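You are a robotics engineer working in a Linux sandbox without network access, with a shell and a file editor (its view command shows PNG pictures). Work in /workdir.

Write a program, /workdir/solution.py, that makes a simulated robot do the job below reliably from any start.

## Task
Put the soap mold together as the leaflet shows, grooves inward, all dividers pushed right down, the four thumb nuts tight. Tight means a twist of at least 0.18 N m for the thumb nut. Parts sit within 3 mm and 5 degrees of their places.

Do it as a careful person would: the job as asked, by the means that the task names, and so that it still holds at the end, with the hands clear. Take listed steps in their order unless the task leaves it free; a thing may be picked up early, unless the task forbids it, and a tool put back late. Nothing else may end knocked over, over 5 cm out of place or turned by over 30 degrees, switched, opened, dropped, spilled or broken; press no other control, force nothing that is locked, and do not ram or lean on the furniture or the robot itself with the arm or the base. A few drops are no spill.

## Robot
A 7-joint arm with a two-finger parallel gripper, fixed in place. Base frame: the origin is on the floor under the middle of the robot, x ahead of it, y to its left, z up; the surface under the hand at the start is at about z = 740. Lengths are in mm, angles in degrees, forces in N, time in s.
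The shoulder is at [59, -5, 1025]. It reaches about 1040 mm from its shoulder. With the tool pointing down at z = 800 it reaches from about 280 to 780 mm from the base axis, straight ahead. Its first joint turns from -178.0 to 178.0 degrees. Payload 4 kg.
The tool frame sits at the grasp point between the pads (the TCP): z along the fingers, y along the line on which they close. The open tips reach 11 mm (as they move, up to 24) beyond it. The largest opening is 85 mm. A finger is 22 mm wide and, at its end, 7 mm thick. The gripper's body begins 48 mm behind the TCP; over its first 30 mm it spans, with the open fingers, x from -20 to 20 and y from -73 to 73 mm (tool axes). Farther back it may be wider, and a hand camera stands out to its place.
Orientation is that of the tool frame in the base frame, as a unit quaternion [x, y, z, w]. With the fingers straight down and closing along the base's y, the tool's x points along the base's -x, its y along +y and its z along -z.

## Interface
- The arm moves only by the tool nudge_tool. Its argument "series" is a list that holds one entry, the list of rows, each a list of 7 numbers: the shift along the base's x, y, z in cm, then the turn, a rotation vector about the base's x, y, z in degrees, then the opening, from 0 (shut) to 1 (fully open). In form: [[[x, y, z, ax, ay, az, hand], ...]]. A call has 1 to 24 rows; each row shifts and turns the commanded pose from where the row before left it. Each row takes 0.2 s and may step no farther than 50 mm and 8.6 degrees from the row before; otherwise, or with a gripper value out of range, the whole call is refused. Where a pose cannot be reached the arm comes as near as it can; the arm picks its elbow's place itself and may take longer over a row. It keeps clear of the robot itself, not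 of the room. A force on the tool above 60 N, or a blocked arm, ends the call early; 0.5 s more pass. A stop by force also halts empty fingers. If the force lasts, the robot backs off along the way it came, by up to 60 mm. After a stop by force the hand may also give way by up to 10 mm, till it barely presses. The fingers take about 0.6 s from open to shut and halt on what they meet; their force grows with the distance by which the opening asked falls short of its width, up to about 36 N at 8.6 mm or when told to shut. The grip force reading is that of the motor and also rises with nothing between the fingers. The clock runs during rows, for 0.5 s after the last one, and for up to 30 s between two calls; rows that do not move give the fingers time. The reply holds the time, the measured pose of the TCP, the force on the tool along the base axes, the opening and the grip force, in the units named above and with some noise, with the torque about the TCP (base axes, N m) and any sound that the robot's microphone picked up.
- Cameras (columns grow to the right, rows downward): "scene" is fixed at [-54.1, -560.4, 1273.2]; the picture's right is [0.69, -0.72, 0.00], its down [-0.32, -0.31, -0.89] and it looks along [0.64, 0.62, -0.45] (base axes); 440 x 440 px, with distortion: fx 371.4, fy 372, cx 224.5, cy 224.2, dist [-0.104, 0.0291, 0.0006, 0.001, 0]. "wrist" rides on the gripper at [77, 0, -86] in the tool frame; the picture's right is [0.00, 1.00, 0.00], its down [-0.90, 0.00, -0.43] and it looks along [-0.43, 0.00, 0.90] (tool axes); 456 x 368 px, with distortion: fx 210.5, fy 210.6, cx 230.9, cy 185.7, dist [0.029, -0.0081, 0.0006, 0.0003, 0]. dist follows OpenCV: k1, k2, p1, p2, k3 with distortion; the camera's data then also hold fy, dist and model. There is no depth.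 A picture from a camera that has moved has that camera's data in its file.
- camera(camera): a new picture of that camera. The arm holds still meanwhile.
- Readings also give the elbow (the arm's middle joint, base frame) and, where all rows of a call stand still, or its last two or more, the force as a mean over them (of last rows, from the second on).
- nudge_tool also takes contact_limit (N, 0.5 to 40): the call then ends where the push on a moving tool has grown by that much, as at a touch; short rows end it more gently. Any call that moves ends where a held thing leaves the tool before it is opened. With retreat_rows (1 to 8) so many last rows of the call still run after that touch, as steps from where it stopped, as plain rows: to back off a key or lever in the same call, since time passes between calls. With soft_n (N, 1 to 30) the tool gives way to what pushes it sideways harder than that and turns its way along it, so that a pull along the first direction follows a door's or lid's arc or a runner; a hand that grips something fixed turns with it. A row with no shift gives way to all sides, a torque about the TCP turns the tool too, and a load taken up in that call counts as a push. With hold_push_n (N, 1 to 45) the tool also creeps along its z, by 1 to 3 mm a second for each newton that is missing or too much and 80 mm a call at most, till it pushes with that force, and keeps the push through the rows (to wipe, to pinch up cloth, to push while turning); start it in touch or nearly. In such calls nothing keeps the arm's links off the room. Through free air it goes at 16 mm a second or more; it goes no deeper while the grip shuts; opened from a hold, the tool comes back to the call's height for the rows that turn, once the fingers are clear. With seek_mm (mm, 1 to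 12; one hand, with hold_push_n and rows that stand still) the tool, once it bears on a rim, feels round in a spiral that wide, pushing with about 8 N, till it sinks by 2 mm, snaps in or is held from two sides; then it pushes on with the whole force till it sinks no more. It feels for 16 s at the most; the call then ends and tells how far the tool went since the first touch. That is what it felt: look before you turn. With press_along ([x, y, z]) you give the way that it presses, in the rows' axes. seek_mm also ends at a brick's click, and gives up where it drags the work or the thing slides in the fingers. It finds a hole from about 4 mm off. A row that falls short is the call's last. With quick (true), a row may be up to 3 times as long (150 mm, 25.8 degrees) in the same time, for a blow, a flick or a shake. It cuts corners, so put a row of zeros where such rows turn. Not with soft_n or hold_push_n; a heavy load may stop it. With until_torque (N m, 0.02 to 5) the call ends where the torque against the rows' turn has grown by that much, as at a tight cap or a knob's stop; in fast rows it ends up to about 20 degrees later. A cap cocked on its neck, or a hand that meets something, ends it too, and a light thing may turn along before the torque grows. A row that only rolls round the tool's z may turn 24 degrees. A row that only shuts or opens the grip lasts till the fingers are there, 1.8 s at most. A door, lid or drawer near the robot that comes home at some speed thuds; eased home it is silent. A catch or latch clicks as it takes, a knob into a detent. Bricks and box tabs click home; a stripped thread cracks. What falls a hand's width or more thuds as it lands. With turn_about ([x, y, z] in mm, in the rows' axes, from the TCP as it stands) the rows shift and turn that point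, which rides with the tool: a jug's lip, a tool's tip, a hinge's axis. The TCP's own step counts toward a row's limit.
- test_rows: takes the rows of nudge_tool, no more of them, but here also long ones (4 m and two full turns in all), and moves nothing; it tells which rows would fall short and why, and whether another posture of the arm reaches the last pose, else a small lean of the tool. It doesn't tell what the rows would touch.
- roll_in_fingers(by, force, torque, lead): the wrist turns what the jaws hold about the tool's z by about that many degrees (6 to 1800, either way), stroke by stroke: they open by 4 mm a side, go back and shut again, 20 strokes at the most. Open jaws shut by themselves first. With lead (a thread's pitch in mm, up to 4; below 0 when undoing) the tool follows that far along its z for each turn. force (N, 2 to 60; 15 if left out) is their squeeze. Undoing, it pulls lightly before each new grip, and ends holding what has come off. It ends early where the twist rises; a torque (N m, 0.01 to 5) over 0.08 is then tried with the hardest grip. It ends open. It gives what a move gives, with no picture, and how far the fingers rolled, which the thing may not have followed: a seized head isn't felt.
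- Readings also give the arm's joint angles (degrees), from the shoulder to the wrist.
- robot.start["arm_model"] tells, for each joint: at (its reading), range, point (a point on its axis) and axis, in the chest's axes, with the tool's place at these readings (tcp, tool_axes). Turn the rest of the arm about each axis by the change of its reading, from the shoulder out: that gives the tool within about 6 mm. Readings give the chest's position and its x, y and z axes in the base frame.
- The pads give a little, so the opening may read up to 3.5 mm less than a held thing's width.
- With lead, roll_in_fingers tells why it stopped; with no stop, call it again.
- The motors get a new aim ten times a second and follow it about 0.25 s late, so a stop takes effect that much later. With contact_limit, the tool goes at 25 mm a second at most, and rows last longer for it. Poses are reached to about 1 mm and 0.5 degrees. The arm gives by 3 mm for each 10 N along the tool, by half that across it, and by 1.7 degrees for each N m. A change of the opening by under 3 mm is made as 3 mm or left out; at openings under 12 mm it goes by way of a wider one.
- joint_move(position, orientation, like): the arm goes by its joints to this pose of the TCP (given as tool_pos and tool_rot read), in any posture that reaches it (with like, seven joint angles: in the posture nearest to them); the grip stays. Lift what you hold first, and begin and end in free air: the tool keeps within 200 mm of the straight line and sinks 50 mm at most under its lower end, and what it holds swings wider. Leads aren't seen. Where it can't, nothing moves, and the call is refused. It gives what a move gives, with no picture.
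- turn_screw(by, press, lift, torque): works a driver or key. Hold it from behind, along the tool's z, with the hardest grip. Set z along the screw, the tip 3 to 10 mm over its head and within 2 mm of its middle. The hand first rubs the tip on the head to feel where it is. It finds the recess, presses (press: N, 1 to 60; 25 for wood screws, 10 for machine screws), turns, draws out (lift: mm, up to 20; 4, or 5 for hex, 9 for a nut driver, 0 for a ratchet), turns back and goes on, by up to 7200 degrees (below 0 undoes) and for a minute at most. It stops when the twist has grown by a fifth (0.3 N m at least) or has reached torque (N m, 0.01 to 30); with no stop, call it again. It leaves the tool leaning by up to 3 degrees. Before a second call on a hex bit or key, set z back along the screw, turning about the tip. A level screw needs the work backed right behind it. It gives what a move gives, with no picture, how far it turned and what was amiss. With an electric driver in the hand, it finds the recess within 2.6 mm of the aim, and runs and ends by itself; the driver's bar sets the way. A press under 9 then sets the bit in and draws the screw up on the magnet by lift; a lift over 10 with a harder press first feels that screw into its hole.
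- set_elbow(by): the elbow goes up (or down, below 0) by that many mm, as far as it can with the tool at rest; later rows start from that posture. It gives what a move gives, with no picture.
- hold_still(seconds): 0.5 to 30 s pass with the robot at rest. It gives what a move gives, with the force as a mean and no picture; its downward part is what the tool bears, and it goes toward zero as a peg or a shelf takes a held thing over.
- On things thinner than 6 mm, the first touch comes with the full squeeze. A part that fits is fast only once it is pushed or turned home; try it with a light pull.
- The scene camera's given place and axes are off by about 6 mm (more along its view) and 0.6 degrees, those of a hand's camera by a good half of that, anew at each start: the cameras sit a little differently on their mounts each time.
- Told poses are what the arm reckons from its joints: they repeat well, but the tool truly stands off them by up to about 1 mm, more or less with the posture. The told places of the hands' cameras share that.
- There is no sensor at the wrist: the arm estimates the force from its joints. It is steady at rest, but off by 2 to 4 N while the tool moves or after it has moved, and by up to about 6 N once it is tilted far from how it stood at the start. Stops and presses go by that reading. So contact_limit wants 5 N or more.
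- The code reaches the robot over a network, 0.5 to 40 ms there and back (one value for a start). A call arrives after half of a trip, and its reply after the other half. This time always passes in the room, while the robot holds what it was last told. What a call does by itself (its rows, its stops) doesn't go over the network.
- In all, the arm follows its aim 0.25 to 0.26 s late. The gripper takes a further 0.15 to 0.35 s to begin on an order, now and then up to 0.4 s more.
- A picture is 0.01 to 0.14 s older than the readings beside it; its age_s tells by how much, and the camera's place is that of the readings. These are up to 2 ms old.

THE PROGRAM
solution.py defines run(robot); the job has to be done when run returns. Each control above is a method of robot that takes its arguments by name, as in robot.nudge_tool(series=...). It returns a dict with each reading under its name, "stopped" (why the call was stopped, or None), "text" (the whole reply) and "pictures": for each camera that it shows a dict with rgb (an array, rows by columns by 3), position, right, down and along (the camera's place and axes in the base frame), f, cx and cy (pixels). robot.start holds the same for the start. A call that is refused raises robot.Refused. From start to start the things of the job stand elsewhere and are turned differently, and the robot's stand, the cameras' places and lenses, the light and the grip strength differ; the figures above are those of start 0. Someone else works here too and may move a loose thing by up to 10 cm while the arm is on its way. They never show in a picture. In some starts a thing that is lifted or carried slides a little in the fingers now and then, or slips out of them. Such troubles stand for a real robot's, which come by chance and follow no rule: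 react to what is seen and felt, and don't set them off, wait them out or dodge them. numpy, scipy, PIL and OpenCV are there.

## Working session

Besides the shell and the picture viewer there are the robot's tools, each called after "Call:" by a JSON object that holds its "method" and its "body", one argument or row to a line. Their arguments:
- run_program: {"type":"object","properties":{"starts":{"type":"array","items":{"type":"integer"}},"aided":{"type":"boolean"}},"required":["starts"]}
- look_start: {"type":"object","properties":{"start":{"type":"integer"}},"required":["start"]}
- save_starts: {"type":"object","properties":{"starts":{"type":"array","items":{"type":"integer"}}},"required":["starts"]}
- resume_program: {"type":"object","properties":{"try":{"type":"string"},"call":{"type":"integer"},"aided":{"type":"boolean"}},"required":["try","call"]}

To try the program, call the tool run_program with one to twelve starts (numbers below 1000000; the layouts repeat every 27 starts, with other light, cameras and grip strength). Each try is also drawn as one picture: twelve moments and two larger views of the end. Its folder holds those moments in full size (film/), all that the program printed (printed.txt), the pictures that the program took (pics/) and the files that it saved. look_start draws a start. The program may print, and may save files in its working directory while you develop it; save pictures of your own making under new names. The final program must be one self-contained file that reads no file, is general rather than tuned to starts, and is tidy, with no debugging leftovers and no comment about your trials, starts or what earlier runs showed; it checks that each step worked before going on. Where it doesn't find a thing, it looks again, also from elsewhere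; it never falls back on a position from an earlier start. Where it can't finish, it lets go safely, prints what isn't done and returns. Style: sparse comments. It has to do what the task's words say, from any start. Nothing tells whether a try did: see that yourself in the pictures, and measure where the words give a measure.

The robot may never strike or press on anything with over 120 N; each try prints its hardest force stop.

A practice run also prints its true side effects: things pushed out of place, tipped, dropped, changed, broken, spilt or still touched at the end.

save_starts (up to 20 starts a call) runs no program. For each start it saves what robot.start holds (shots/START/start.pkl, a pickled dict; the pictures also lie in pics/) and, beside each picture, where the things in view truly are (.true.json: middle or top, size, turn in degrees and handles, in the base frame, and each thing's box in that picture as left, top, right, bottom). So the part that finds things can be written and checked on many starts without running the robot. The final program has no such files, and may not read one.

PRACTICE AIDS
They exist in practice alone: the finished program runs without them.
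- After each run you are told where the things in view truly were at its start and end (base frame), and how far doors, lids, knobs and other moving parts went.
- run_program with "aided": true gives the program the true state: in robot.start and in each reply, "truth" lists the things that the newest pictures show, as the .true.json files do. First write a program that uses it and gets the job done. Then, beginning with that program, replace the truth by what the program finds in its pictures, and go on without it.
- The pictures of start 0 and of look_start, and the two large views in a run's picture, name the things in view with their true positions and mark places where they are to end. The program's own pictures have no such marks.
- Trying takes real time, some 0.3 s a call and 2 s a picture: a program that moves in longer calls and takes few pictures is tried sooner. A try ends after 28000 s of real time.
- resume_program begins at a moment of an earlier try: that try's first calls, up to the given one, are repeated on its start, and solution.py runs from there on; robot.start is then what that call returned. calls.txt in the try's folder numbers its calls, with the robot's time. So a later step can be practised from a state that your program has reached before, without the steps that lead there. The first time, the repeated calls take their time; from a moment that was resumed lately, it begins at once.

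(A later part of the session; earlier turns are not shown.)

```bash
cd /workdir && cat dev/ev.sh dev/final.sh dev/mk.sh && N=70 W=170 dev/ev.sh 037 521
```

```text
#!/bin/bash
cd /workdir; for d in runs/$1_start${2:-*}; do echo "--- $d"; grep -vE "TEXT (taken|joints|stopped|stops)|twist at the wrist" $d/log.txt | grep -E "RETRY|TROUBLE|FAILED|PRESS [^n]|REGRIP|screwed.*False|SOUND|STOP|SHORT|TEXT|INJECT|DROPPED|READY|PUSH|SHAKE|DRAG|rock [1-9]|MISGRIP|HOOKED" | sed -E "s/\{'name': '[a-z ]*', //; s/'size': \[[^]]*\], //; s/ +/ /g" | cut -c1-${W:-120} | head -${N:-14}; done
#!/bin/bash
# tidy build: no logging
cd /workdir; cat src/[0-8]*.py | grep -v '#DBG' | python3 -c "
import sys,re
s=sys.stdin.read()
s=re.sub(r'\n{4,}','\n\n\n',s)
s=re.sub(r'\n+(# -{64} )',r'\n\n\n\1',s)
open(sys.argv[1],'w').write(s.rstrip()+'\n')" ${1:-solution.py}
python3 -m py_compile ${1:-solution.py}; grep -nE '\b(log|rep|describe|keep_view|keep_job|truth_of|TRUE_NAME|VERBOSE|Spy|traceback|pickle|time)\b[(.\[]' ${1:-solution.py} | grep -v 'cv2.log'; wc ${1:-solution.py}
#!/bin/bash
cd /workdir; cat src/[0-8]*.py dev/dbg.py "$@" > solution.py; python3 -m py_compile solution.py
--- runs/037_start521
 76 TEXT heard: thud
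 76 INJECT side 4 15
 76 RETRY injected 
 88 DROPPED [577.7 217.51 880.38] side [599.6 289.6 759.4] yaw -3.14 rp [-88.7 0.2] sup 0.86/620 | true d [-0.2 0.1 0.9] yaw -3 tilt 90
 179 DRAG [ -0. -20. -0.]
 184 READY nut [517.6 249.3 749.1] yaw 0.00 rp [-0. 0.] sup 0.85/92 | true d [0.6 0.3 0.6] yaw 30 tilt 0 (array([ -0. , -0. , 25.53, -180. , 0. , -0. ]), 42, 0) False
 205 READY nut [513.5 186.4 749. ] yaw 0.00 rp [0. 0.] sup 0.92/94 | true d [0.5 0.4 0.5] yaw -118 tilt 0 (array([ -0. , 0. , 25.53, 180. , 0. , 0. ]), 42, 0) False
 252 READY side [599.7 289.5 759.2] yaw -3.32 rp [-89.3 -0. ] sup 0.96/319 | true d [-0. -0. 0.5] yaw -3 tilt 90 (array([ 0. , -12.62, 22.66, -90.73, -0. , -0. ]), np.flo
 370 TEXT heard: thud
 370 INJECT end 5 9
 370 RETRY injected 
 382 DROPPED [633.3 197.54 879.15] end [623.5 292.1 750.4] yaw -178.98 rp [-1. -0.3] sup 0.82/667 | true d [-0.3 -0.3 1.9] yaw -179 tilt 0
 445 INJECT end 8 15
 445 RETRY injected 
 456 DROPPED [630.56 96.43 877.75] end [691.7 126.7 803.5] yaw -88.09 rp [-63.4 2. ] sup 0.55/480 | true d [ 79.8 -83. 24.6] yaw -180 tilt 0
 547 RETRY the end is not where it was 
 644 READY end [ 784. -251.3 751.8] yaw -87.73 rp [-70.3 5.2] sup 0.62/307 | true d [ 173.2 -461.3 -29.6] yaw -180 tilt 0 None False
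 668 PUSH end [ 784. -251.3 751.8] yaw -87.73 rp [-70.3 5.2] sup 0.62/307 | true d [ 173.2 -461.3 -29.6] yaw -180 tilt 0 [ -4.56 114.91 0. ] [ 795.36 -355.02 766.84 -170.
 731 RETRY the fingers did not get hold of the end 
 753 RETRY the end is not where it was 
 774 RETRY the end is not where it was 
 801 RETRY the fingers did not get hold of the end 
 828 RETRY the end is not where it was 
 901 RETRY the end is not where it was 
 901 TROUBLE the end is not where it was
```

```bash
cd /workdir && cat src/00_head.py src/10_shapes.py src/20_vision.py
```

```text
"""Assembles the soap mold: sides, ends, long dividers, cross dividers, battens, thumb nuts.

Parts are found with the wrist camera by fitting their edge models. Lengths are in mm, angles in
degrees, poses are 4 x 4 matrices in the base frame.
"""
from collections import Counter, namedtuple
from contextlib import suppress
from itertools import islice, product

import cv2
import numpy as np
from numpy.linalg import inv
from scipy.ndimage import gaussian_filter1d
from scipy.spatial.transform import Rotation

X, Y, Z = np.eye(3)


def turn(vector):
    return Rotation.from_rotvec(np.asarray(vector, float), degrees=True).as_matrix()


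def rotvec(R):
    return Rotation.from_matrix(R[:3, :3]).as_rotvec(degrees=True)


def pose(p=(0, 0, 0), R=np.eye(3)):
    T = np.eye(4)
    T[:3, :3], T[:3, 3] = R, p
    return T


def flat(x, y, z, yaw=0.0):
    return pose((x, y, z), turn(Z * yaw))


def apply(T, points):
    return np.asarray(points, float) @ T[:3, :3].T + T[:3, 3]


def shifted(T, by):
    return pose(T[:3, 3] + by, T[:3, :3])


def heading(v):
    return float(np.degrees(np.arctan2(v[1], v[0])))


def yaw_of(T):
    return heading(T[:3, 0])


def tilt_of(T):
    return float(np.degrees(np.arccos(np.clip(T[2, 2], -1, 1))))


def wrap(angle):
    return (angle + 180) % 360 - 180


def norm(v):
    return float(np.linalg.norm(v))


def unit(v):
    return v / np.maximum(np.linalg.norm(v, axis=-1, keepdims=True), 1e-9)


# ---------------------------------------------------------------- shapes
# A part's origin is the middle of its underside; x runs along it and its grooves face +y.

TABLE_Z, BOARD_Z = 740.0, 749.0
BASE_H, WALL_H, BATTEN_H, NUT_H, RAIL_H = 18.0, 45.0, 10.0, 15.0, 14.0
STUD_X, STUD_Y, STUD_TOP = 129.5, 92.0, 88.0
STUD_STEPS = np.array([STUD_TOP, 69.0])
END_X, LONG_Y, CROSS_X = 115.3, 28.0, 56.0
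HOLE_R, NUT_R, COLLAR_R, COLLAR_H = 4.0, 13.7, 7.8, 4.2
LINER = (220.4, 164.4)
STUDS = [(sx * STUD_X, sy * STUD_Y) for sx in (-1, 1) for sy in (-1, 1)]


class Shape:
    """Points on a part's edges with their directions, and boxes that stand for its bulk."""

    def __init__(self, name, length, width, height):
        self.name, self.length, self.width, self.height = name, length, width, height
        self.points, self.tangents = np.zeros((0, 3)), np.zeros((0, 3))
        self.boxes, self.barrels, self.notches = np.zeros((0, 2, 3)), [], []

    def add(self, points, tangents):
        self.points = np.vstack([self.points, points])
        self.tangents = np.vstack([self.tangents, tangents])

    def line(self, a, b):
        a, b = np.array(a, float), np.array(b, float)
        size = norm(b - a)
        count = max(2, int(size / 2 if size < 12 else 3 + size / 5))
        margin = min(1.5, 0.35 * size) / size
        self.add(a + np.linspace(margin, 1 - margin, count)[:, None] * (b - a),
                 np.tile((b - a) / size, (count, 1)))

    def loop(self, corners, z):
        for a, b in zip(corners, corners[1:] + corners[:1]):
            self.line((*a, z), (*b, z))

    def circle(self, x, y, z, radius, count):
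        a = np.arange(count) * 2 * np.pi / count
        self.add(np.c_[x + radius * np.cos(a), y + radius * np.sin(a), 0 * a + z],
                 np.c_[-np.sin(a), np.cos(a), 0 * a])

    def prism(self, corners, height):
        self.loop(corners, height)
        self.loop(corners, 0.0)
        for c in corners:
            self.line((*c, 0), (*c, height))

    def box(self, x0, x1, y0, y1, z0, z1):
        self.boxes = np.r_[self.boxes, [[[x0, y0, z0], [x1, y1, z1]]]]


def rectangle(length, width):
    x, y = length / 2, width / 2
    return [(-x, -y), (x, -y), (x, y), (-x, y)]


def spans(length, gaps, gap):
    cuts = [-length / 2] + [g + s * gap / 2 for g in gaps for s in (-1, 1)] + [length / 2]
    return list(zip(cuts[::2], cuts[1::2]))


def grooved_board(name, length, width, at, groove, depth, holes=()):
    s, y = Shape(name, length, width, WALL_H), width / 2
    corners = rectangle(length, width)[:3]
    for g in (at, -at):
        corners += [(g + groove / 2, y), (g + groove / 2, y - depth),
                    (g - groove / 2, y - depth), (g - groove / 2, y)]
        s.notches.append([(g + k * (groove / 2 + 3.5), y - depth / 2 + 0.2, WALL_H + 0.3) for k in (0, -1, 1)])
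    s.prism(corners + [(-length / 2, y)], WALL_H)
    s.box(-length / 2, length / 2, -y, y - depth, 0, WALL_H)
    for a, b in spans(length, (-at, at), groove):
        s.box(a, b, -y, y, 0, WALL_H)
    for x in holes:
        s.circle(x, 0, WALL_H, HOLE_R, 16)
    return s


def divider(name, length, slots, upward, slot=4.6, width=4.0):
    s, y, half = Shape(name, length, width, WALL_H), width / 2, WALL_H / 2
    cut, whole = (WALL_H, 0.0) if upward else (0.0, WALL_H)
    s.loop(rectangle(length, width), whole)
    s.box(-length / 2, length / 2, -y, y, min(whole, half), max(whole, half))
    for a, b in spans(length, slots, slot):
        corners = [(a, -y), (b, -y), (b, y), (a, y)]
        s.loop(corners, cut)
        s.box(a, b, -y, y, 0, WALL_H)
        for c in corners:
            s.line((*c, cut), (*c, whole if abs(c[0]) == length / 2 else half))
    return s


def slab(name, length, width, height):
    s = Shape(name, length, width, height)
    s.prism(rectangle(length, width), height)
    s.box(-length / 2, length / 2, -width / 2, width / 2, 0, height)
    return s


def batten_shape():
    s = slab('batten', 204.0, 34.0, BATTEN_H)
    for x in (-STUD_Y, STUD_Y):
        s.circle(x, 0, BATTEN_H, HOLE_R, 16)
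    return s


def base_shape():
    s = slab('base', 300.0, 204.0, BASE_H)
    s.loop(rectangle(*LINER), BASE_H + 0.2)
    s.barrels = [(x, y, 3.0, STUD_TOP - 24, STUD_TOP - 3) for x, y in STUDS]
    return s


def nut_shape(hole=3.0):
    s = Shape('nut', 2 * NUT_R, 2 * NUT_R, NUT_H)
    for z, radius in ((0, hole), (0, COLLAR_R), (COLLAR_H, COLLAR_R), (COLLAR_H, NUT_R), (NUT_H, NUT_R), (NUT_H, hole)):
        s.circle(0, 0, z, radius, 6 + int(2 * radius))
    s.barrels = [(0, 0, NUT_R, COLLAR_H + 1.5, NUT_H - 1.5)]
    for a in np.radians([15, 30, 45, 60, 75]):
        for radius, z0, z1 in ((COLLAR_R, 0, COLLAR_H + 0.2), (NUT_R, COLLAR_H, NUT_H)):
            s.box(-radius * np.cos(a), radius * np.cos(a), -radius * np.sin(a), radius * np.sin(a), z0, z1)
    return s


def blocks(name, boxes):
    s = Shape(name, 0, 0, 0)
    for x0, x1, y0, y1, z0, z1 in boxes:
        s.box(x0, x1, y0, y1, z0, z1)
        s.loop([(x0, y0), (x1, y0), (x1, y1), (x0, y1)], z1)
    return s


# in the frame of the board's top, whose y points away from the robot
BOARD = blocks('board', [(-440, 440, -170, 170, TABLE_Z - BOARD_Z, 0)])
RACKS = blocks('racks', [(x0, x1, s * y - 8, s * y + 8, 0, RAIL_H)
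                         for x0, x1, y in ((180, 372, 68), (-375, -290, 60)) for s in (-1, 1)])
RACK_SLOTS = {'end': (-355, -310), 'long divider': (200, 238), 'cross divider': (276, 314, 352)}
TABLE_AREA = (-560, -222, 600, 195)
POSTS = blocks('studs', [(x - 3, x + 3, y - 3, y + 3, 0, STUD_TOP) for x, y in STUDS])
BASE = base_shape()
SIDE = grooved_board('side', 300.0, 20.0, END_X, 11.2, 5.0, (-STUD_X, STUD_X))
END = grooved_board('end', 173.0, 10.0, LONG_Y, 5.0, 3.5)
LONG = divider('long divider', 226.0, (-CROSS_X, 0, CROSS_X), True)
CROSS = divider('cross divider', 162.0, (-LONG_Y, LONG_Y), False)
BATTEN = batten_shape()
NUT = nut_shape()


# ---------------------------------------------------------------- edge fitting

VIEW_ERROR = np.array([0.3, 0.3, 0.3, 0.05, 0.05, 0.05])
FIXED = np.zeros(6)


def tip_length(opening):
    """How far the fingertips reach beyond the TCP at this opening."""
    return float(np.interp(opening, [0, 20, 40, 60, 85], [24.3, 23.6, 21.8, 18.4, 11.0]))


def gripper_shape(opening):
    s, y, tip = Shape('gripper', 0, 0, 0), opening / 2, tip_length(opening)
    for side in (-1, 1):
        s.box(-13.5, 13.5, *sorted((side * (y - 1.5), side * (y + 11))), -50, tip + 2)
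        s.box(-13.5, 13.5, *sorted((side * (y - 1.5), side * (y + 19))), -50, tip - 12)
        s.box(-22, 22, *sorted((side * (y - 6), side * 85)), -100, tip - 36)
    s.box(-22, 22, -55, 55, -120, -46)
    return s


class Part:
    def __init__(self, shape, T):
        self.shape, self.T = shape, T
        self.support, self.seen, self.spread = 0.0, 0, np.full(6, np.inf)
        self.merit, self.slack = 0.0, FIXED


class View:
    """A wrist picture, taken with the hand at `hand` and the camera at `mount` on the hand."""

    def __init__(self, picture, hand, opening, mount):
        self.hand, self.mount, self.carried = hand, mount, []
        self.focal = np.array([picture['f'], picture.get('fy', picture['f'])])
        self.centre = np.array([picture['cx'], picture['cy']])
        self.dist = np.array(picture.get('dist', np.zeros(5)), float)
        self.rgb = np.asarray(picture['rgb'], np.float32)
        self.gripper = gripper_shape(opening)
        self.soft = cv2.GaussianBlur(self.rgb, (3, 3), 0.6)
        self.novel = np.ones(self.rgb.shape[:2], np.float32)

    @property
    def eye(self):
        return self.hand @ self.mount

    def project(self, points):
        """Pixels of these points, and which of them lie in the picture."""
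        c = apply(inv(self.eye), points)
        depth = np.maximum(c[..., 2], 1.0)
        x, y = np.clip(c[..., 0] / depth, -1.5, 1.5), np.clip(c[..., 1] / depth, -1.5, 1.5)
        k1, k2, p1, p2, k3 = self.dist
        r = x * x + y * y
        g = 1 + r * (k1 + r * (k2 + r * k3))
        uv = np.stack([x * g + 2 * p1 * x * y + p2 * (r + 2 * x * x),
                       y * g + p1 * (r + 2 * y * y) + 2 * p2 * x * y], -1) * self.focal + self.centre
        size = np.array(self.rgb.shape[1::-1])
        return uv, (c[..., 2] > 25) & (uv > 4).all(-1) & (uv < size - 5).all(-1)

    def hidden(self, points, parts):
        eye, out = self.eye[:3, 3], np.zeros(len(points), bool)
        for shape, T in [(p.shape, p.T) for p in parts + self.carried] + [(self.gripper, self.hand)] if len(points) else ():
            start, ends = (eye - T[:3, 3]) @ T[:3, :3], (points - T[:3, 3]) @ T[:3, :3]
            low, high = shape.boxes[:, 0] + 0.1, shape.boxes[:, 1] - 0.1
            if ((np.maximum(start, ends.max(0)) < low.min(0)) | (np.minimum(start, ends.min(0)) > high.max(0))).any():
                continue
            ray = (ends - start + 1e-9).T[:, None]
            a, b = (low - start).T[..., None] / ray, (high - start).T[..., None] / ray
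            enter, leave = np.minimum(a, b).max(0), np.maximum(a, b).min(0)
            out |= ((enter < leave) & (enter < 1) & (leave > 0)).any(0)
        return out

    def colours(self, points, parts):
        """The colours at those of the points that are in sight."""
        uv, seen = self.project(points)
        u, v = np.round(uv[seen & ~self.hidden(points, parts)]).astype(int).T
        return self.soft[v, u]

    def outline(self, part, scene):
        """The part's visible edge points: own coordinates, directions, pixels and pixel normals."""
        s, eye = part.shape, apply(inv(part.T), self.eye[:3, 3])
        points, tangents = [s.points], [s.tangents]
        for x, y, radius, z0, z1 in s.barrels:
            across = np.cross(unit(np.array([x - eye[0], y - eye[1], 0])), Z) * radius
            axis = np.linspace((x, y, z0), (x, y, z1), 6)
            points += [axis - across, axis + across]
            tangents += [np.tile(Z, (12, 1))]
        points, tangents = np.vstack(points), np.vstack(tangents)
        world = apply(part.T, points)
        uv, keep = self.project(world)
        keep[keep] = ~self.hidden(world[keep], [part] + [p for p in scene if p is not part])
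        points, tangents, uv = points[keep], tangents[keep], uv[keep]
        along = self.project(apply(part.T, points + 0.2 * tangents))[0] - uv
        keep = np.linalg.norm(along, axis=1) > 0.03
        return points[keep], tangents[keep], uv[keep], unit(along[keep])[:, ::-1] * [1, -1]

    def explain(self, scene):
        """Marks the pixels whose edges belong to these parts."""
        self.novel = np.ones_like(self.novel)
        for part in scene:
            for uv, normal in zip(*self.outline(part, scene)[2:]):
                ends = np.round(uv + np.outer((-2, 2), (normal[1], -normal[0]))).astype(np.int32)
                cv2.polylines(self.novel, [ends], False, 0, 5)

    def edges(self, uv, normal, reach):
        """Offset and relative strength of the colour edge nearest to each pixel along its normal."""
        steps = np.arange(-reach - 2, reach + 2.01, 0.5)
        along = normal[:, ::-1] * [-1, 1]
        profile = 0
        for side in (-1, 0, 1):
            at = (uv + side * along)[:, None] + normal[:, None] * steps[:, None]
            profile = profile + cv2.remap(self.rgb, at.astype(np.float32), None, cv2.INTER_CUBIC,
                                          borderMode=cv2.BORDER_REPLICATE) / 3
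        slope = 2 * np.linalg.norm(gaussian_filter1d(profile, 1.3, axis=1, order=1, mode='nearest'), axis=2)
        peak = (slope >= np.roll(slope, 1, 1)) & (slope > np.roll(slope, -1, 1)) & (np.abs(steps) <= reach)
        merit = np.minimum(slope, 30) * peak * np.exp(-(steps / reach) ** 2)
        i, k = np.clip(merit.argmax(1), 1, len(steps) - 2), np.arange(len(uv))
        a, b, c = slope[k, i - 1], slope[k, i], slope[k, i + 1]
        offset = steps[i] + 0.25 * np.clip((a - c) / np.minimum(a - 2 * b + c, -1e-6), -1, 1)
        return offset, b * peak[k, i] / (3 + 0.02 * profile[k, i].mean(1))


def crowded(uv, normal):
    """Edge points that lie too near to a parallel edge to be told from it."""
    d = uv[:, None] - uv[None]
    across = np.abs((d * normal[:, None]).sum(2))
    return ((across > 0.5) & (across < 2.8) & ((d ** 2).sum(2) < 36) & (np.abs(normal @ normal.T) > 0.98)).any(1)


def twist(x):
    return pose(x[:3], turn(x[3:]))


def untwist(T):
    return np.r_[T[:3, 3], rotvec(T)]


def lever(gradient, points):
    return np.c_[gradient, np.radians(np.cross(points, gradient))]


def fit(views, parts, slack, scene=(), reaches=(6, 4, 2.5, 2, 1.5, 1.5), view_error=VIEW_ERROR, mount_error=FIXED):
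    """Moves the parts (and the views, a little) until the model edges lie on the pictures' edges.

    slack holds the deviations to expect of a part along and about its own axes. With mount_error
    the camera's mount, which all views share, is corrected as well.
    """
    scene = list(parts) + [p for p in scene if p not in parts]
    n, m = len(parts), len(views)
    sigma = np.r_[np.broadcast_to(slack, (n, 6)).ravel(), np.tile(view_error, m), mount_error] + 1e-4
    first, told, mount = [p.T for p in parts], [v.hand for v in views], views[0].mount
    told_mount = mount.copy()
    for reach in reaches:
        found = []
        for j, view in enumerate(views):
            for i, part in enumerate(parts):
                points, tangents, uv, normal = view.outline(part, scene)
                if len(points):
                    offset, strength = view.edges(uv, normal, reach)
                    found.append((i, j, points, np.abs(tangents).argmax(1), normal, uv + normal * offset[:, None],
                                  np.where(crowded(uv, normal), 0.1, 1), strength))
        for _ in range(3):
            state = np.concatenate([untwist(inv(a) @ p.T) for a, p in zip(first, parts)]
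                                   + [untwist(inv(a) @ v.hand) for a, v in zip(told, views)]
                                   + [untwist(inv(told_mount) @ mount)])
            H, g = np.diag(sigma ** -2), state / sigma ** 2
            seen, good = np.zeros((n, 3)), np.zeros((n, 3))
            for i, j, points, axis, normal, edge, weight, strength in found:
                view, T = views[j], parts[i].T
                world = apply(T, points)
                miss = ((view.project(world)[0] - edge) * normal).sum(1)
                c = apply(inv(view.eye), world)
                slope = np.c_[normal, -(normal * c[:, :2]).sum(1) / c[:, 2]] * view.focal[0] / c[:, 2:]
                out = slope @ view.eye[:3, :3].T
                J = np.c_[lever(out @ T[:3, :3], points),
                          -lever(out @ view.hand[:3, :3], apply(inv(view.hand), world)), -lever(slope, c)]
                w = weight * np.clip(strength - 0.6, 0, 1.5) / (1 + (miss / max(0.3, reach / 4)) ** 2) ** 2 / 0.24
                at = np.r_[6 * i:6 * i + 6, 6 * (n + j):6 * (n + j) + 6, 6 * (n + m):6 * (n + m) + 6]
                H[np.ix_(at, at)] += J.T @ (J * w[:, None])
                g[at] += J.T @ (w * miss)
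                seen[i] += np.bincount(axis, weight, 3)
                good[i] += np.bincount(axis, weight * (np.abs(miss) < 0.75) * (strength > 0.8), 3)
            step = -np.linalg.solve(H, g).reshape(-1, 6)
            mount[:] = mount @ twist(step[-1])
            for part, x in zip(parts, step):
                part.T = part.T @ twist(x)
            for view, x in zip(views, step[n:]):
                view.hand = view.hand @ twist(x)
    spread = np.sqrt(np.diag(np.linalg.inv(H))).reshape(-1, 6)
    for i, part in enumerate(parts):
        share = np.sqrt(seen[i]) + 1e-6
        part.seen, part.spread = int(seen[i].sum()), spread[i]
        part.support = float((good[i] / share).sum() / share.sum())
```

```bash
cd /workdir && cat src/30_search.py
```

```text
# ---------------------------------------------------------------- searching

CELL = 2.0
RING = np.array([turn(Z * angle) @ X for angle in range(0, 360, 30)])
WORK_AREA = (280.0, -600.0, 960.0, 800.0)
# log(green / red), log(blue / green), least and greatest brightness
COLOURS = {'base': (-0.02, -0.04, 150, 999), 'side': (-0.38, -0.47, 45, 170), 'end': (-0.38, -0.47, 45, 170),
           'long divider': (-0.01, -0.03, 110, 999), 'cross divider': (0.16, 0.07, 70, 999),
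           'batten': (-0.28, -0.23, 25, 190), 'nut': (0.0, 0.0, 0, 100)}


def likeness(rgb, shape):
    warm, yellow, darkest, lightest = COLOURS[shape.name]
    r, g, b = cv2.split(cv2.log(rgb + 4))
    light = rgb.mean(2)
    return (np.exp(-((g - r - warm) / 0.16) ** 2 - ((b - g - yellow) / 0.18) ** 2)
            * np.clip(np.minimum(light - darkest, lightest - light) / 20 + 1, 0, 1))


class Plan:
    """The views laid into one level plane: where they agree on edges and on a part's colour."""

    def __init__(self, views, shape, z, area):
        self.corner = np.array(area[:2])
        x, y = np.meshgrid(*[np.arange(a, b, 4 * CELL) + 2 * CELL for a, b in zip(area, area[2:])], indexing='ij')
        grid, size = np.stack([x, y, 0 * x + z], -1), (4 * x.shape[1], 4 * x.shape[0])
        total, count = np.zeros((3, *size[::-1]), np.float32), 1e-3
        for view in views:
            uv, seen = view.project(grid)
            seen[seen] = ~view.hidden(grid[seen], [])
            if not seen.any():
                continue
            seen = cv2.resize(seen.astype(np.float32), size) > 0.9
            rgb, novel = (cv2.remap(m, cv2.resize(uv.astype(np.float32), size), None, cv2.INTER_LINEAR)
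                          for m in (view.soft, view.novel))
            gx, gy = (cv2.Sobel(cv2.log(rgb + 12), -1, *d, scale=1 / 8) for d in ((0, 1), (1, 0)))
            xx, yy, xy = (cv2.GaussianBlur(cv2.transform(m, np.ones((1, 3))), (3, 3), 0)
                          for m in (gx * gx, gy * gy, gx * gy))
            scale = novel / (xx + yy + 0.004)
            total += np.array([(yy - xx) * scale, -2 * xy * scale, likeness(rgb, shape)]) * seen
            count = count + seen.astype(np.float32)
        self.margin = int((shape.length / 2 + 30) / CELL)
        self.cos, self.sin, self.colour = np.pad(total / count, [(0, 0)] + [(self.margin,) * 2] * 2, 'edge')
        self.size = total.shape[1:]

    def mean(self, layer, offsets):
        """For each cell, the mean of the layer at these offsets from it."""
        out = np.zeros(self.size, np.float32)
        for i, j in np.round(np.asarray(offsets) / CELL).astype(int) + self.margin:
            out += layer[i:i + self.size[0], j:j + self.size[1]]
        return out / len(offsets)

    def peaks(self, score, count, least, apart):
        for _ in range(count):
            cell = np.unravel_index(score.argmax(), score.shape)
            if score[cell] < least:
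                return
            yield cell, self.corner + (np.array(cell) + 0.5) * CELL
            cv2.circle(score, (int(cell[1]), int(cell[0])), int(apart / CELL), 0, -1)

    def rectangles(self, length, width, count):
        """Middles and headings of the best matches to a rectangle."""
        along, across = np.linspace(-0.5, 0.5, 10) * (length - 8), np.array([-0.3, 0.3]) * width
        flanks = [(u, s * width / 2) for u in along for s in (-1, 1)]
        tips = [(s * length / 2, v) for v in across for s in (-1, 1)]
        beyond = [(s * (length / 2 + 10), v) for v in across for s in (-1, 1)]
        face = [(u, across[i % 2] * (width > 8)) for i, u in enumerate(along)]
        best, yaws = np.zeros(self.size, np.float32), np.zeros(self.size, np.float32)
        for yaw in np.linspace(0, 180, int(length / 3), endpoint=False):
            R, a = turn(Z * yaw)[:2, :2].T, np.radians(2 * yaw)
            edge = self.cos * np.float32(np.cos(a)) + self.sin * np.float32(np.sin(a))
            score = (np.maximum(self.mean(edge, flanks @ R) - 0.15 * self.mean(edge, tips @ R), 0)
                     * (self.mean(self.colour, face @ R) - 0.15 * self.mean(self.colour, beyond @ R)))
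            yaws[score > best] = yaw
            best = np.maximum(best, score)
        return [(*xy, yaws[cell]) for cell, xy in self.peaks(best, count, 0.12, 24)]

    def discs(self, radius, count):
        ring = RING[:, :2]
        inside = self.mean(self.colour, np.r_[ring[::2] * 0.4 * radius, ring * 0.7 * radius])
        score = inside - 1.2 * self.mean(self.colour, ring * (radius + 12))
        return [(*xy, 0.0) for _, xy in self.peaks(score, count, 0.2, 1.7 * radius)]


HALF_TURN = flat(0, 0, 0, 180)
# rough height of the top of a loose part, and how loosely it may lie (mm and degrees)
RESTING = {SIDE: (792.0, (6, 6, 5, 2, 2, 3)), END: (793.0, (6, 6, 4, 1.5, 1.5, 3)),
           LONG: (794.0, (6, 3, 2, 1, 1, 3)), CROSS: (794.0, (6, 3, 2, 1, 1, 3)),
           BATTEN: (755.0, (8, 8, 6, 12, 4, 4)), NUT: (760.0, (5, 5, 6, 20, 20, 0))}


def around(point, reach):
    return (point[0] - reach, point[1] - reach, point[0] + reach, point[1] + reach)


def middle(part):
    return apply(part.T, (0, 0, part.shape.height / 2))


def gap(points, part):
    """Distances of these points from the part's bulk."""
    local, boxes = apply(inv(part.T), points)[..., None, :], part.shape.boxes
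    return np.linalg.norm(np.maximum(np.maximum(boxes[:, 0] - local, local - boxes[:, 1]), 0), axis=-1).min(-1)


def core(part):
    """Points spread over the middle plane of a part."""
    s = part.shape
    across = (Y if s.width > s.height else Z) * (max(s.width, s.height) / 2 - 8)
    line = np.linspace(-1, 1, 15)[:, None] * X * (s.length / 2 - 8) + Z * s.height / 2
    return apply(part.T, np.r_[line - across, line, line + across])


def overlap(a, b):
    return (gap(core(a) + 3 * Z, b) < 0.25 * min(a.shape.width, a.shape.height) + 1).sum() > 2


def credible(part, scene):
    """Whether enough of a fitted part is in sight, and it is not sunk into anything."""
    return (part.support > 0.4 and part.seen > 15 + 0.6 * part.shape.length
            and apply(part.T, part.shape.points)[:, 2].min() > TABLE_Z - 6 and not any(overlap(part, p) for p in scene))


def standing(part, views, scene):
    """How well the views bear out a part: by its edges, if they are not other parts' edges, and by its colour."""
    if not credible(part, scene):
        return 0.0
    pixels = [np.round(v.outline(part, scene)[2]).astype(int).T for v in views]
    novel = np.concatenate([v.novel[rows, columns] for v, (columns, rows) in zip(views, pixels)]).mean()
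    colours = np.vstack([v.colours(core(part), scene) for v in views] + [np.zeros((1, 3), np.float32)])
    return (part.support * np.sqrt(min(1, part.seen / (1.5 * part.shape.length + 60))) * min(1, 0.35 + novel)
            * min(1, 0.4 + likeness(colours[None], part.shape).mean()))


def poise(part, props):
    """A factor against a part that is neither plainly seen nor borne on all sides by the table or the props, if given."""
    if not props or part.support > 0.8 and part.seen > 2 * part.shape.length:
        return 1.0
    own, theirs = apply(part.T, part.shape.points), np.vstack([apply(p.T, p.shape.points) for p in props])
    feet = np.r_[own[np.min([own[:, 2] - TABLE_Z] + [gap(own, p) for p in props], axis=0) < 5], theirs[gap(theirs, part) < 3]]
    return 1.0 if len(feet) and ((feet - middle(part)) @ RING.T).max(0).min() > -6 else 0.6


def fallen(part):
    return part.shape is not NUT and tilt_of(part.T) > 20


def about_middle(shape, vector):
    return pose(Z * shape.height / 2, turn(vector)) @ flat(0, 0, -shape.height / 2)


def ways_round(part):
    """The poses of a part that differ only in where its grooves or slots are."""
    turns = {SIDE: [Z], END: [Z], LONG: [X], CROSS: [X]}.get(part.shape, [])
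    return [part.T] + [part.T @ about_middle(part.shape, 180 * axis) for axis in turns]


def nut_rests(nut, views, floor):
    """For each way in which a nut may lie about here, the pose that best fills the nut-coloured patches.

    Gives that pose, its slack and a merit.
    """
    centre, half, play = middle(nut), 24, 12
    cells = np.moveaxis(np.mgrid[-half - play:half + play + 1, -half - play:half + play + 1, 0:1][..., 0], 0, -1) + centre
    patches = []
    for view in views:
        uv, seen = view.project(cells)
        seen[seen] = ~view.hidden(cells[seen], [])
        if seen[half + play, half + play]:
            rgb = cv2.remap(view.soft, uv.astype(np.float32), None, cv2.INTER_LINEAR)
            patch = np.maximum(likeness(rgb, NUT), np.clip((45 - rgb.mean(2)) / 15, 0, 0.5)) - 0.5
            patches.append((view.eye[:3, 3], (patch * seen).astype(np.float32)))
    ring = np.c_[np.cos(np.arange(16) * np.pi / 8), np.sin(np.arange(16) * np.pi / 8), np.zeros(16)]
    # blur takes about a millimetre off a patch
    drums = [np.r_[ring * (r - 1) + Z * (z + 1), ring * (r - 1) + Z * (NUT_H - 1)] for r, z in ((COLLAR_R, 0), (NUT_R, COLLAR_H))]

    def match(height, way, tilt):
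        T, score = pose((*centre[:2], height), turn(Z * way) @ turn(Y * tilt)) @ flat(0, 0, -NUT_H / 2), np.zeros((1, 1))
        for eye, patch in patches:
            mask = np.zeros((2 * half + 1,) * 2, np.uint8)
            for rays in (apply(T, drum) - eye for drum in drums):
                shadow = (eye + rays * (centre[2] - eye[2]) / rays[:, 2:] - centre)[:, 1::-1] + half
                cv2.fillConvexPoly(mask, cv2.convexHull(np.int32(16 * shadow)), 1, shift=4)
            score = score + cv2.matchTemplate(patch, mask.astype(np.float32), cv2.TM_CCORR) / (len(patches) * np.pi * NUT_R ** 2)
        return score.max(), shifted(T, (*np.subtract(np.unravel_index(score.argmax(), score.shape), play), 0))

    levels = {floor(centre[:2] + 10 * r[:2]) for r in ring[::4]}
    ways = [([(z + NUT_H / 2, 0, tilt) for z in levels], (2, 2, 0.2, 0.3, 0.3, 0), 0.11) for tilt in (0, 180)]
    ways += [([(z + NUT_R - 0.3, quarter + way, 90) for z in levels for way in range(-45, 45, 15)], (0.3, 2, 2, 8, 1, 0), 0.11)
             for quarter in range(0, 360, 90)]
    ways += [([(min(levels) + 9 + tilt / 15, way, abs(over - tilt)) for tilt in (20, 42) for way in range(0, 360, 45)],
              (3, 3, 3, 15, 15, 0), 0) for over in (0, 180)]
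    rests = [(*max((match(*w) for w in poses), key=lambda m: m[0]), slack, bonus) for poses, slack, bonus in ways]
    best = max(r[0] for r in rests)
    return [(T, slack, bonus + 3 * (score - best)) for score, T, slack, bonus in rests]


def refine(part, views, scene, floor):
    """Fits a loose part, trying the ways round that a rough search can't tell apart."""
    shape, tries = part.shape, []
    slack = RESTING[shape][1] if tilt_of(part.T) < 3 or shape is BATTEN else (5, 5, 5, 6, 4, 4)
    starts = [(T, slack, -0.1 * (tilt_of(T) > 150)) for T in ways_round(part)]
    for T, slack, merit in nut_rests(part, views, floor) if shape is NUT else starts:
        tries.append(Part(shape, T))
        fit(views, tries[-1:], slack, scene, (4, 2.5, 1.5, 1.5), FIXED)
        tries[-1].slack, tries[-1].merit = slack, tries[-1].support + merit
        log('      try', describe(tries[-1]), '%.2f' % merit) if VERBOSE else 0  #DBG
    return max(tries, key=lambda p: p.merit)


def find_fallen(shape, views, area, scene, props):
    """The likeliest part of this shape in the area, in whatever way it has come to lie; may be none."""
    plain, size = slab(shape.name, shape.length, shape.width, shape.height), (0, shape.width, shape.height)

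    def fitted(model, T, slack, reaches):
        part = Part(model, T)
        fit(views, [part], slack, scene, reaches, FIXED)
        part.merit, part.slack = standing(part, views, scene) * poise(part, props), slack
        return part

    tries = []
    for z in (755, 770, 790, 810, 830, 855):
        plan = Plan(views, shape, z, area)
        for rolls in ((90, 50, -50), (20, -20), (0,)):
            for x, y, yaw in plan.rectangles(shape.length, np.abs(turn(X * rolls[0])[1]) @ size, 3):
                for roll, pitch in product(rolls, (0, -10, 10, -20, 20) if z > 760 else (0,)):
                    T = flat(x, y, z - 0.4 * np.abs(turn(X * roll)[2]) @ size - shape.height / 2, yaw)
                    T = T @ about_middle(shape, Y * pitch) @ about_middle(shape, X * roll)
                    tries.append(fitted(plain, T, (10, 10, 10, 20, 8, 8), (9, 6, 4, 2.5, 1.5)))
    if not tries:
        return []
    for p in sorted(tries, key=lambda p: -p.merit)[:6 * VERBOSE]: log('     try', describe(p), '%.2f' % p.merit, poise(p, props))  #DBG
    best = Part(shape, max(tries, key=lambda p: p.merit).T)
    if tilt_of(best.T) > 90:
        best.T = best.T @ about_middle(shape, 180 * X)
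    best = max((fitted(shape, T @ flat(x, 0, 0), (10, 5, 5, 6, 4, 4), (6, 4, 2.5, 1.5, 1.5))
                for T in ways_round(best) for x in (0, -14, 14, -28, 28)), key=lambda p: p.merit)
    log('    fallen', describe(best), '%.2f' % best.merit)  #DBG
    return [best] if best.merit > 0.45 else []


def find(shape, views, area, scene, floor, count, props=()):
    """The likeliest loose parts of this shape in the area, the best first. Nothing in scene is found.

    With props, the things that it may lie on, a part is also looked for as fallen.
    """
    z = RESTING[shape][0]
    for view in views if props else ():
        view.explain(scene)
    plan = Plan(views, shape, z, area)
    known = sum(p.shape is shape for p in scene)
    guesses = (plan.discs(NUT_R, count + known + 4) if shape is NUT
               else plan.rectangles(shape.length, shape.width, count + known + 3))
    guesses = [Part(shape, flat(x, y, z - shape.height, yaw)) for x, y, yaw in guesses]
    found = []

    def admit(part):
        rivals = [p for p in found if overlap(part, p) or overlap(p, part)]
        if all(part.merit > p.merit for p in rivals):
            found[:] = [p for p in found if p not in rivals] + [part]

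    for rank, part in enumerate(g for g in guesses if not any(overlap(g, p) for p in scene)):
        part = refine(part, views, scene + [p for p in found if not overlap(part, p)], floor)
        part.merit = part.support - 0.1 * rank if shape is NUT else standing(part, views, scene) - 0.02 * rank
        log('    cand', describe(part))  #DBG
        if credible(part, scene) and (shape is NUT or part.merit > 0.33):
            admit(part)
    sure = [p for p in found if p.support > 0.75]
    if props and shape is not NUT and len(sure) < count:
        for part in find_fallen(shape, views, area, scene + sure, props):
            admit(part)
    return sorted(found, key=lambda p: -p.merit)[:count]


def slid(part, views, scene):
    """The best fit of a long part among places along its length, where its flanks fit equally well."""
    tries = [Part(part.shape, T @ flat(x, 0, 0)) for T in ways_round(part) for x in (-24, -16, -8, 8, 16, 24)]
    for other in tries:
        fit(views, [other], part.slack, scene, (4, 2.5, 1.5, 1.5), FIXED)
        other.slack = part.slack
    return max([part] + tries, key=lambda p: (p.support - 0.08 * (p is not part)) * min(1, p.seen / (0.8 * part.seen + 1)))


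def facing(part, views, scene):
    """How much better the views, each on its own, show a board's grooves where they are taken to be than opposite."""
    scene, score, weight = [p for p in scene if p is not part], 0.0, 1e-6
    for view in views:
        rivals = [Part(part.shape, T) for T in ways_round(part)]
        for rival in rivals:
            fit([view], [rival], (1.5, 1.5, 0.5, 0.3, 0.3, 0.5), scene, (3, 2, 1.5, 1.5), FIXED)
            lights = [np.log(view.colours(apply(rival.T, notch), scene) + 5).mean(1) for notch in part.shape.notches]
            rival.merit = rival.support + 0.12 * sum(abs(c[0] - c[1:].mean()) for c in lights if len(c) == 3)
        seen = min(p.seen for p in rivals)
        score, weight = score + seen * (rivals[0].merit - rivals[1].merit), weight + seen
    log('   facing %.2f' % (score / weight))  #DBG
    return score / weight


def calibrate(views, rough):
    """Corrects the camera's mount, which all views share; gives the base, with the support of its worst view."""
    mount, hands = views[0].mount, [v.hand for v in views]

    def trial(start, T):
        mount[:], base = start, Part(BASE, T)
        fit(views, [base], (20, 20, 0.2, 0.05, 0.05, 10), reaches=(10, 7, 4, 3, 2, 1.5, 1.5),
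            mount_error=(4, 4, 4, 0.4, 0.4, 0.4))
        singles = [Part(BASE, base.T) for _ in views]
        for view, hand, single in zip(views, hands, singles):
            fit([view], [single], FIXED, reaches=(1.5,), view_error=FIXED)
            view.hand = hand
        worst = min(p.support for p in singles)
        base.merit, base.support = 2 * base.support + worst, worst
        log('   calibrate', describe(base), base.merit, np.array([p.support for p in singles]))  #DBG
        return base, mount.copy()

    starts = [(shifted(mount, (x, y, 0)), shifted(rough.T, hands[0][:3, :3] @ (x, y, 0) * [1, 1, 0]))
              for x, y in product((0, -6, 6), repeat=2)]
    tries = sorted((trial(*start) for start in starts), key=lambda t: -t[0].merit)
    tries += [trial(start, base.T) for base, start in tries[:3]]
    base, mount[:] = max(tries, key=lambda t: t[0].merit)
    return base


def merged(parts):
    """One rigid part, in the frame of the first, for parts that stand square to it."""
    whole = Shape('mold', 300.0, 204.0, STUD_TOP)
    for part in parts:
        T, s = inv(parts[0].T) @ part.T, part.shape
        whole.add(apply(T, s.points), s.tangents @ T[:3, :3].T)
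        whole.barrels += [(*apply(T, (x, y, 0))[:2], r, z0 + T[2, 3], z1 + T[2, 3]) for x, y, r, z0, z1 in s.barrels]
        boxes = np.sort(apply(T, s.boxes), axis=1)
        whole.boxes = np.r_[whole.boxes, boxes + [[0.3], [-0.3]]]
    return Part(whole, parts[0].T)
```

```bash
cd /workdir && cat src/40_arm.py src/45_grasp.py
```

```text
# ---------------------------------------------------------------- arm

DOWN = np.diag([1.0, -1.0, -1.0])
SHOULDER = np.array([60.0, 0.0, 1025.0])
UPPER_ARM, FOREARM, WRIST_TO_TCP = 420.8, 314.3, 309.5
FULL_OPENING, WRIST_BEND = 85.0, 112.0
ROW_UNITS = np.array([10, 10, 10, 1, 1, 1])
OUT_OF_REACH, LEANT = 'out of reach', 'leant on'


class Trouble(Exception):
    """A step did not work."""


class Dropped(Trouble):
    """A part has left the fingers."""


def aim(p, side=0.0, lean=0.0):
    """A hand pose pointing down with its camera toward heading `side`, leaning toward the camera."""
    return pose(p, turn(Z * side) @ turn(-Y * lean) @ DOWN)


def wrist_of(T):
    return T[:3, 3] - WRIST_TO_TCP * T[:3, 2] - SHOULDER


def lean_and_roll(T):
    """The hand's lean as a rotation vector, and its roll measured from the arm's own heading."""
    axis = np.cross(-Z, T[:3, 2])
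    lean = unit(axis) * np.degrees(np.arctan2(norm(axis), -T[2, 2]))
    return lean, wrap(heading(turn(-lean) @ T[:3, 0]) - heading(wrist_of(T)))


def elbow_angles(w):
    """The upper arm's angle from upright and the elbow's bend for this place of the wrist."""
    d = min(norm(w), UPPER_ARM + FOREARM - 1)
    bend = 180 - np.degrees(np.arccos((UPPER_ARM ** 2 + FOREARM ** 2 - d * d) / (2 * UPPER_ARM * FOREARM)))
    lift = np.degrees(np.arccos((UPPER_ARM ** 2 + d * d - FOREARM ** 2) / (2 * UPPER_ARM * d)))
    return 90 - np.degrees(np.arcsin(w[2] / norm(w))) - lift, bend


def reachable(T, stretch=726.0):
    w = wrist_of(T)
    if not (248 < norm(w) < stretch and norm(w[:2]) > 150):
        return False
    slope = np.radians(sum(elbow_angles(w)))
    forearm = np.r_[np.sin(slope) * unit(w[:2]), np.cos(slope)]
    return forearm @ T[:3, 2] > np.cos(np.radians(WRIST_BEND)) and abs(lean_and_roll(T)[1]) < 160 - 50 * abs(T[2, 1])


def elbow_up(T):
    """Joint angles near those that reach T with the elbow on top."""
    w = wrist_of(T)
    (upper, bend), (lean, roll) = elbow_angles(w), lean_and_roll(T)
    return [float(a) for a in (heading(w), upper, 0, bend, 0, 180 - upper - bend - norm(lean), roll)]


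def difference(A, B):
    return np.r_[B[:3, 3] - A[:3, 3], rotvec(B[:3, :3] @ A[:3, :3].T)]


def between(A, B, step, angle=8.0):
    """Poses from A to B, easing in and out; the wrist never rolls through its stop."""
    (lean_a, roll_a), (lean_b, roll_b) = lean_and_roll(A), lean_and_roll(B)
    side_a, side_b = roll_a + heading(wrist_of(A)), roll_b + heading(wrist_of(B))
    size = max(norm(B[:3, 3] - A[:3, 3]) / step, (norm(lean_b - lean_a) + abs(side_b - side_a)) / angle)
    count = max(1, int(np.ceil(size)))
    paces = np.r_[0.5, np.ones(count - 1), 0.5] if count > 1 else np.ones(1)
    return [pose(A[:3, 3] + s * (B[:3, 3] - A[:3, 3]),
                 turn(lean_a + s * (lean_b - lean_a)) @ turn(Z * (side_a + s * (side_b - side_a))) @ DOWN)
            for s in np.cumsum(paces) / paces.sum()]


class Arm:
    def __init__(self, robot):
        self.robot, self.reading = robot, robot.start
        self.asked = FULL_OPENING
        self.aimed = self.T
        picture = robot.start['pictures']['wrist']
        u, _, vt = np.linalg.svd(np.array([picture[k] for k in ('right', 'down', 'along')], float).T)
        self.mount = inv(self.T) @ pose(picture['position'], u @ vt)

    @property
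    def T(self):
        return pose(self.reading['tool_pos'], Rotation.from_quat(self.reading['tool_rot']).as_matrix())

    @property
    def opening(self):
        return self.reading['grip_width']

    @property
    def force(self):
        return np.array(self.reading['contact_force'])

    def call(self, control, **arguments):
        try:
            self.reading = control(**arguments)
        except self.robot.Refused as refusal:
            raise Trouble(f'a move was refused ({refusal})') from refusal

    def look(self):
        return View(self.robot.camera(camera='wrist')['pictures']['wrist'], self.T, self.opening, self.mount)

    def follow(self, path, **options):
        """Runs through these poses, one a row; tells why the arm was stopped, if it was."""
        for i in range(0, len(path), 24):
            rows, end = [], self.aimed
            for T in path[i:i + 24]:
                row = np.round(difference(end, T) / ROW_UNITS, 2)
                end = pose(end[:3, 3] + 10 * row[:3], turn(row[3:]) @ end[:3, :3])
                rows.append([float(v) for v in (*row, self.asked / FULL_OPENING)])
            self.call(self.robot.nudge_tool, series=[rows], **options)
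            stop = self.reading['stopped'] or next((s for s in (LEANT, OUT_OF_REACH) if s in self.reading['text']), None)
            self.aimed = self.T if stop else end
            if stop:
                if 'left the tool' in stop:
                    raise Dropped('a part slipped out of the fingers')
                return stop
        return None

    def move(self, *goals, step=45.0, **options):
        path = [self.aimed]
        for goal in goals:
            path += between(path[-1], goal, step)
        return self.follow(path[1:], **options)

    def slide(self, by, step=45.0, **options):
        return self.move(shifted(self.aimed, by), step=step, **options)

    def grip(self, opening):
        self.asked = float(np.clip(opening, 0, FULL_OPENING))
        self.follow([self.aimed])

    def spin(self, by):
        """Turns the hand on the spot, to the left as seen from above."""
        start = self.aimed
        return self.follow([start @ flat(0, 0, 0, -a) for a in np.linspace(0, by, int(abs(by) / 8) + 2)[1:]])

    def roll(self, by, torque):
        """Screws what is between the fingers and unwinds the wrist; gives the angle rolled and why it stopped."""
        self.call(self.robot.roll_in_fingers, by=by, force=15, torque=torque, lead=float(np.sign(by)))
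        self.aimed, self.asked = self.T, self.opening
        rolled, stop, wrist = (self.reading[key] for key in ('fingers rolled', 'stopped', 'joint angles'))
        log('  roll', by, rolled, stop, self.T[:3, 3], lean_and_roll(self.T)[1], wrist)  #DBG
        self.spin(np.clip(wrist[6], -100, 100) - wrist[6])
        return rolled, stop

    def unfold(self, T):
        """Goes to T by the joints, into the posture with the elbow on top."""
        self.call(self.robot.joint_move, position=[float(v) for v in T[:3, 3]], like=elbow_up(T),
                  orientation=[float(v) for v in Rotation.from_matrix(T[:3, :3]).as_quat()])
        self.aimed = self.T if self.reading['stopped'] else T



# ---------------------------------------------------------------- grasps and viewpoints

FINGER_HALF_WIDTH = 11.0
# half width and thickness of a finger from this far behind its tip
FINGER_STEPS = ((FINGER_HALF_WIDTH, 7.5, 0), (8, 13, 5), (8, 19, 16), (8, 25, 28), (20, 32, 40))
# distances behind the TCP and radii of balls that enclose the wrist
WRIST_BALLS = np.array([(130, 165, 200, 235, 270, WRIST_TO_TCP), (48, 50, 52, 60, 72, 85)])
TRAVEL_Z = 915.0
NUT_LEANS, SKEWS = (0, 15, 30, 45, 55, -15, -28), (0, 15, -15, 28, -28, 40, -40)
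# the hand's pose in a part's frame before and after the pads have squared the part, and the opening that it needs
Grasp = namedtuple('Grasp', 'hand squared opening cost')


def hand_bulk(opening):
    s, y, tip = Shape('hand', 0, 0, 0), opening / 2, tip_length(opening) - 1
    for side, (half, thick, back) in product((-1, 1), FINGER_STEPS):
        s.box(-half, half, *sorted((side * y, side * (y + thick))), -80, tip - back)
    s.box(-20, 20, -55, 55, -80, -44)
    s.box(-46, 46, -46, 46, -200, -78)
    s.box(46, 98, -30, 30, -125, -70)
    return s


def clearance(hand, opening, parts):
    """How near the hand comes to the table and these parts."""
    bulk = Part(hand_bulk(opening), hand)
    corners = apply(hand, [(b[i, 0], b[j, 1], b[1, 2]) for b in bulk.shape.boxes for i in (0, 1) for j in (0, 1)])
    near = [p for p in parts if gap(hand[:3, 3], p) < 130]
    spine = apply(hand, -np.outer(WRIST_BALLS[0], Z))
    low = (spine[:, 2] - WRIST_BALLS[1]).min()
    return min([corners[:, 2].min() - TABLE_Z, low - TABLE_Z] + [gap(corners, p).min() for p in near]
               + [gap(apply(p.T, p.shape.points), bulk).min() for p in near]
               + [(gap(spine, p) - WRIST_BALLS[1]).min() for p in parts if low < BOARD_Z + STUD_TOP + 10])


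def grasp(shape, offset, side, lean, depth, skew=0.0):
    """The hand's pose in the part's frame, with the lowest fingertip corner `depth` under its top."""
    a, tip = np.radians(lean), tip_length(shape.width) - 1
    z = shape.height - depth + tip * np.cos(a) + FINGER_HALF_WIDTH * abs(np.sin(a))
    back = np.tan(a) * (z - shape.height + depth / 2)
    return flat(0, 0, 0, side) @ flat(offset, 0, 0, skew) @ aim((-back, 0, z), 0, lean)


def top_grasps(shape, skews=(0,)):
    """Grasps of a standing part; fingers that come askew turn it as they shut."""
    offsets = {SIDE: (35, 0, -35), BATTEN: (0, -30, 30, -55, 55)}.get(shape, (0,))
    depths = (8.5, 7, 5.5, 4) if shape is BATTEN else (32, 26, 20)
    leans = (0, 10, 20, -10) if shape is CROSS else (0, 10, 20, 30, 40, 50, -10, -20)
    for side, lean, offset, depth, skew in product((0, 180), leans, offsets, depths, skews):
        cost = abs(lean) * (1 if lean > 0 else 2) + 0.3 * abs(offset - offsets[0]) + 40 * (1 - depth / depths[0]) + abs(skew)
        a = np.radians(abs(skew))
        yield Grasp(grasp(shape, offset, side, lean, depth, skew), grasp(shape, offset, side, lean, depth),
                    (shape.width + 2 * FINGER_HALF_WIDTH * np.sin(a)) / np.cos(a), cost)


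def face_grasps(part):
    """Grasps of a leaning or fallen part by its faces; fingers that come canted turn its top as they shut."""
    shape, cants = part.shape, (0, 12, 24) if fallen(part) else (0, 12, 24, 34, -12, -24)
    for side, lean, offset, depth, cant in product((0, 180), (0, 25, -25), (0, 20, -20, 35, -35, 50, -50), (24, 15), cants):
        G = grasp(shape, offset, side, lean, depth)
        pivot = Z * (0 if fallen(part) else shape.height - depth / 2)
        yield Grasp(pose(pivot, turn(-X * cant * np.copysign(1, part.T[2, 1]))) @ pose(-pivot) @ G, G,
                    shape.width + (2 * shape.height if fallen(part) else depth) * np.sin(np.radians(abs(cant))),
                    0.6 * abs(lean) + 0.3 * abs(offset) + 2 * (24 - depth) + abs(cant))


def edge_grasps(part):
    """Grasps of a lying part from above, by its long edges."""
    shape, size = part.shape, (0, part.shape.width, part.shape.height)
    up = unit(part.T[2, :3] * [0, 1, 1])
    if abs(up[2]) > 0.55:
        return
    frame = pose(Z * shape.height / 2, np.c_[X, np.cross(up, X), up])
    span, height = np.abs(frame[:3, 1:3].T) @ size
    far = 70 if shape is SIDE else shape.length / 2 - 20
    for side, lean, offset in product((0, 180), (0, 15, 30, -15), np.linspace(-far, far, 7)):
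        G = frame @ flat(0, 0, -height / 2) @ grasp(Shape(shape.name, shape.length, span, height), offset, side, lean, height - 3)
        yield Grasp(G, G, span, 2 * abs(lean) + 0.2 * abs(offset))


def laid_flat(part):
    """The part's pose on a level place, with the face up that is up now and its top toward -y."""
    shape = part.shape
    return pose(Z * shape.width / 2, turn(X * 90)) @ flat(0, 0, -shape.height / 2, 180 * (part.T[2, 1] < 0))


def span_of(shape, G):
    """A part's size between the pads."""
    return float(np.abs(G[:3, 1]) @ (shape.length, shape.width, shape.height))


def way_out(part, hand):
    """The way in which open fingers come off a part."""
    out = unit(np.cross(part.T[:3, 0], hand[:3, 1]))
    return Z if part.shape is NUT else -np.sign(out @ hand[:3, 2]) * out


def nut_grasp(nut, way, lean, depth):
    """The hand around a nut's head, with the lowest fingertip corner `depth` under the head's middle."""
    a, sign = np.radians(abs(lean)) + 1e-6, np.copysign(1, lean)
    ahead = sign * (min(5 / np.tan(a), 2 * FINGER_HALF_WIDTH * np.cos(a)) - 5 * np.tan(a)) / 2
    corner = apply(nut.T, Z * (COLLAR_H + NUT_H) / 2) - turn(Z * way) @ (ahead, 0, depth)
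    return aim(corner, way, lean) @ flat(sign * FINGER_HALF_WIDTH, 0, 1 - tip_length(NUT.width))


def unrest(grip, lean):
    """How far from upright a held nut comes to lie if let go with this lean; on its rim is halfway."""
    tilt = tilt_of(aim((0, 0, 0), 0, lean) @ grip)
    return (tilt if tilt < 58 else 100 + 4 * abs(tilt - 92)) + 0.2 * abs(lean)


def raised(T, z):
    """T lifted to z, and drawn toward the robot as far as the arm's reach demands."""
    T = shifted(T, Z * max(0.0, z - T[2, 3]))
    while norm(wrist_of(T)) > 724:
        T = shifted(T, -5 * unit(wrist_of(T) * [1, 1, 0]))
    return T


def vantage(point, eye_z, mount, leans=(25, 35, 15, 45, 5, 55, -5)):
    """A hand pose from which the camera, at height eye_z, sees the point clear of the fingers."""
    side = 0.6 * heading(point)
    for lean in leans:
        eye = np.r_[point[:2], eye_z] - (eye_z - point[2]) * np.tan(np.radians(lean - 14)) * (turn(Z * side) @ X)
        T = aim((0, 0, 0), side, lean)
        T = shifted(T, eye - T[:3, :3] @ mount[:3, 3])
        if reachable(T):
            return T
    if norm(point[:2]) > 500:
        return raised(aim(np.r_[point[:2], eye_z - 110], side, max(leans)), 0)
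    return aim(np.r_[360 * unit(point[:2]), eye_z - 90], side)
```

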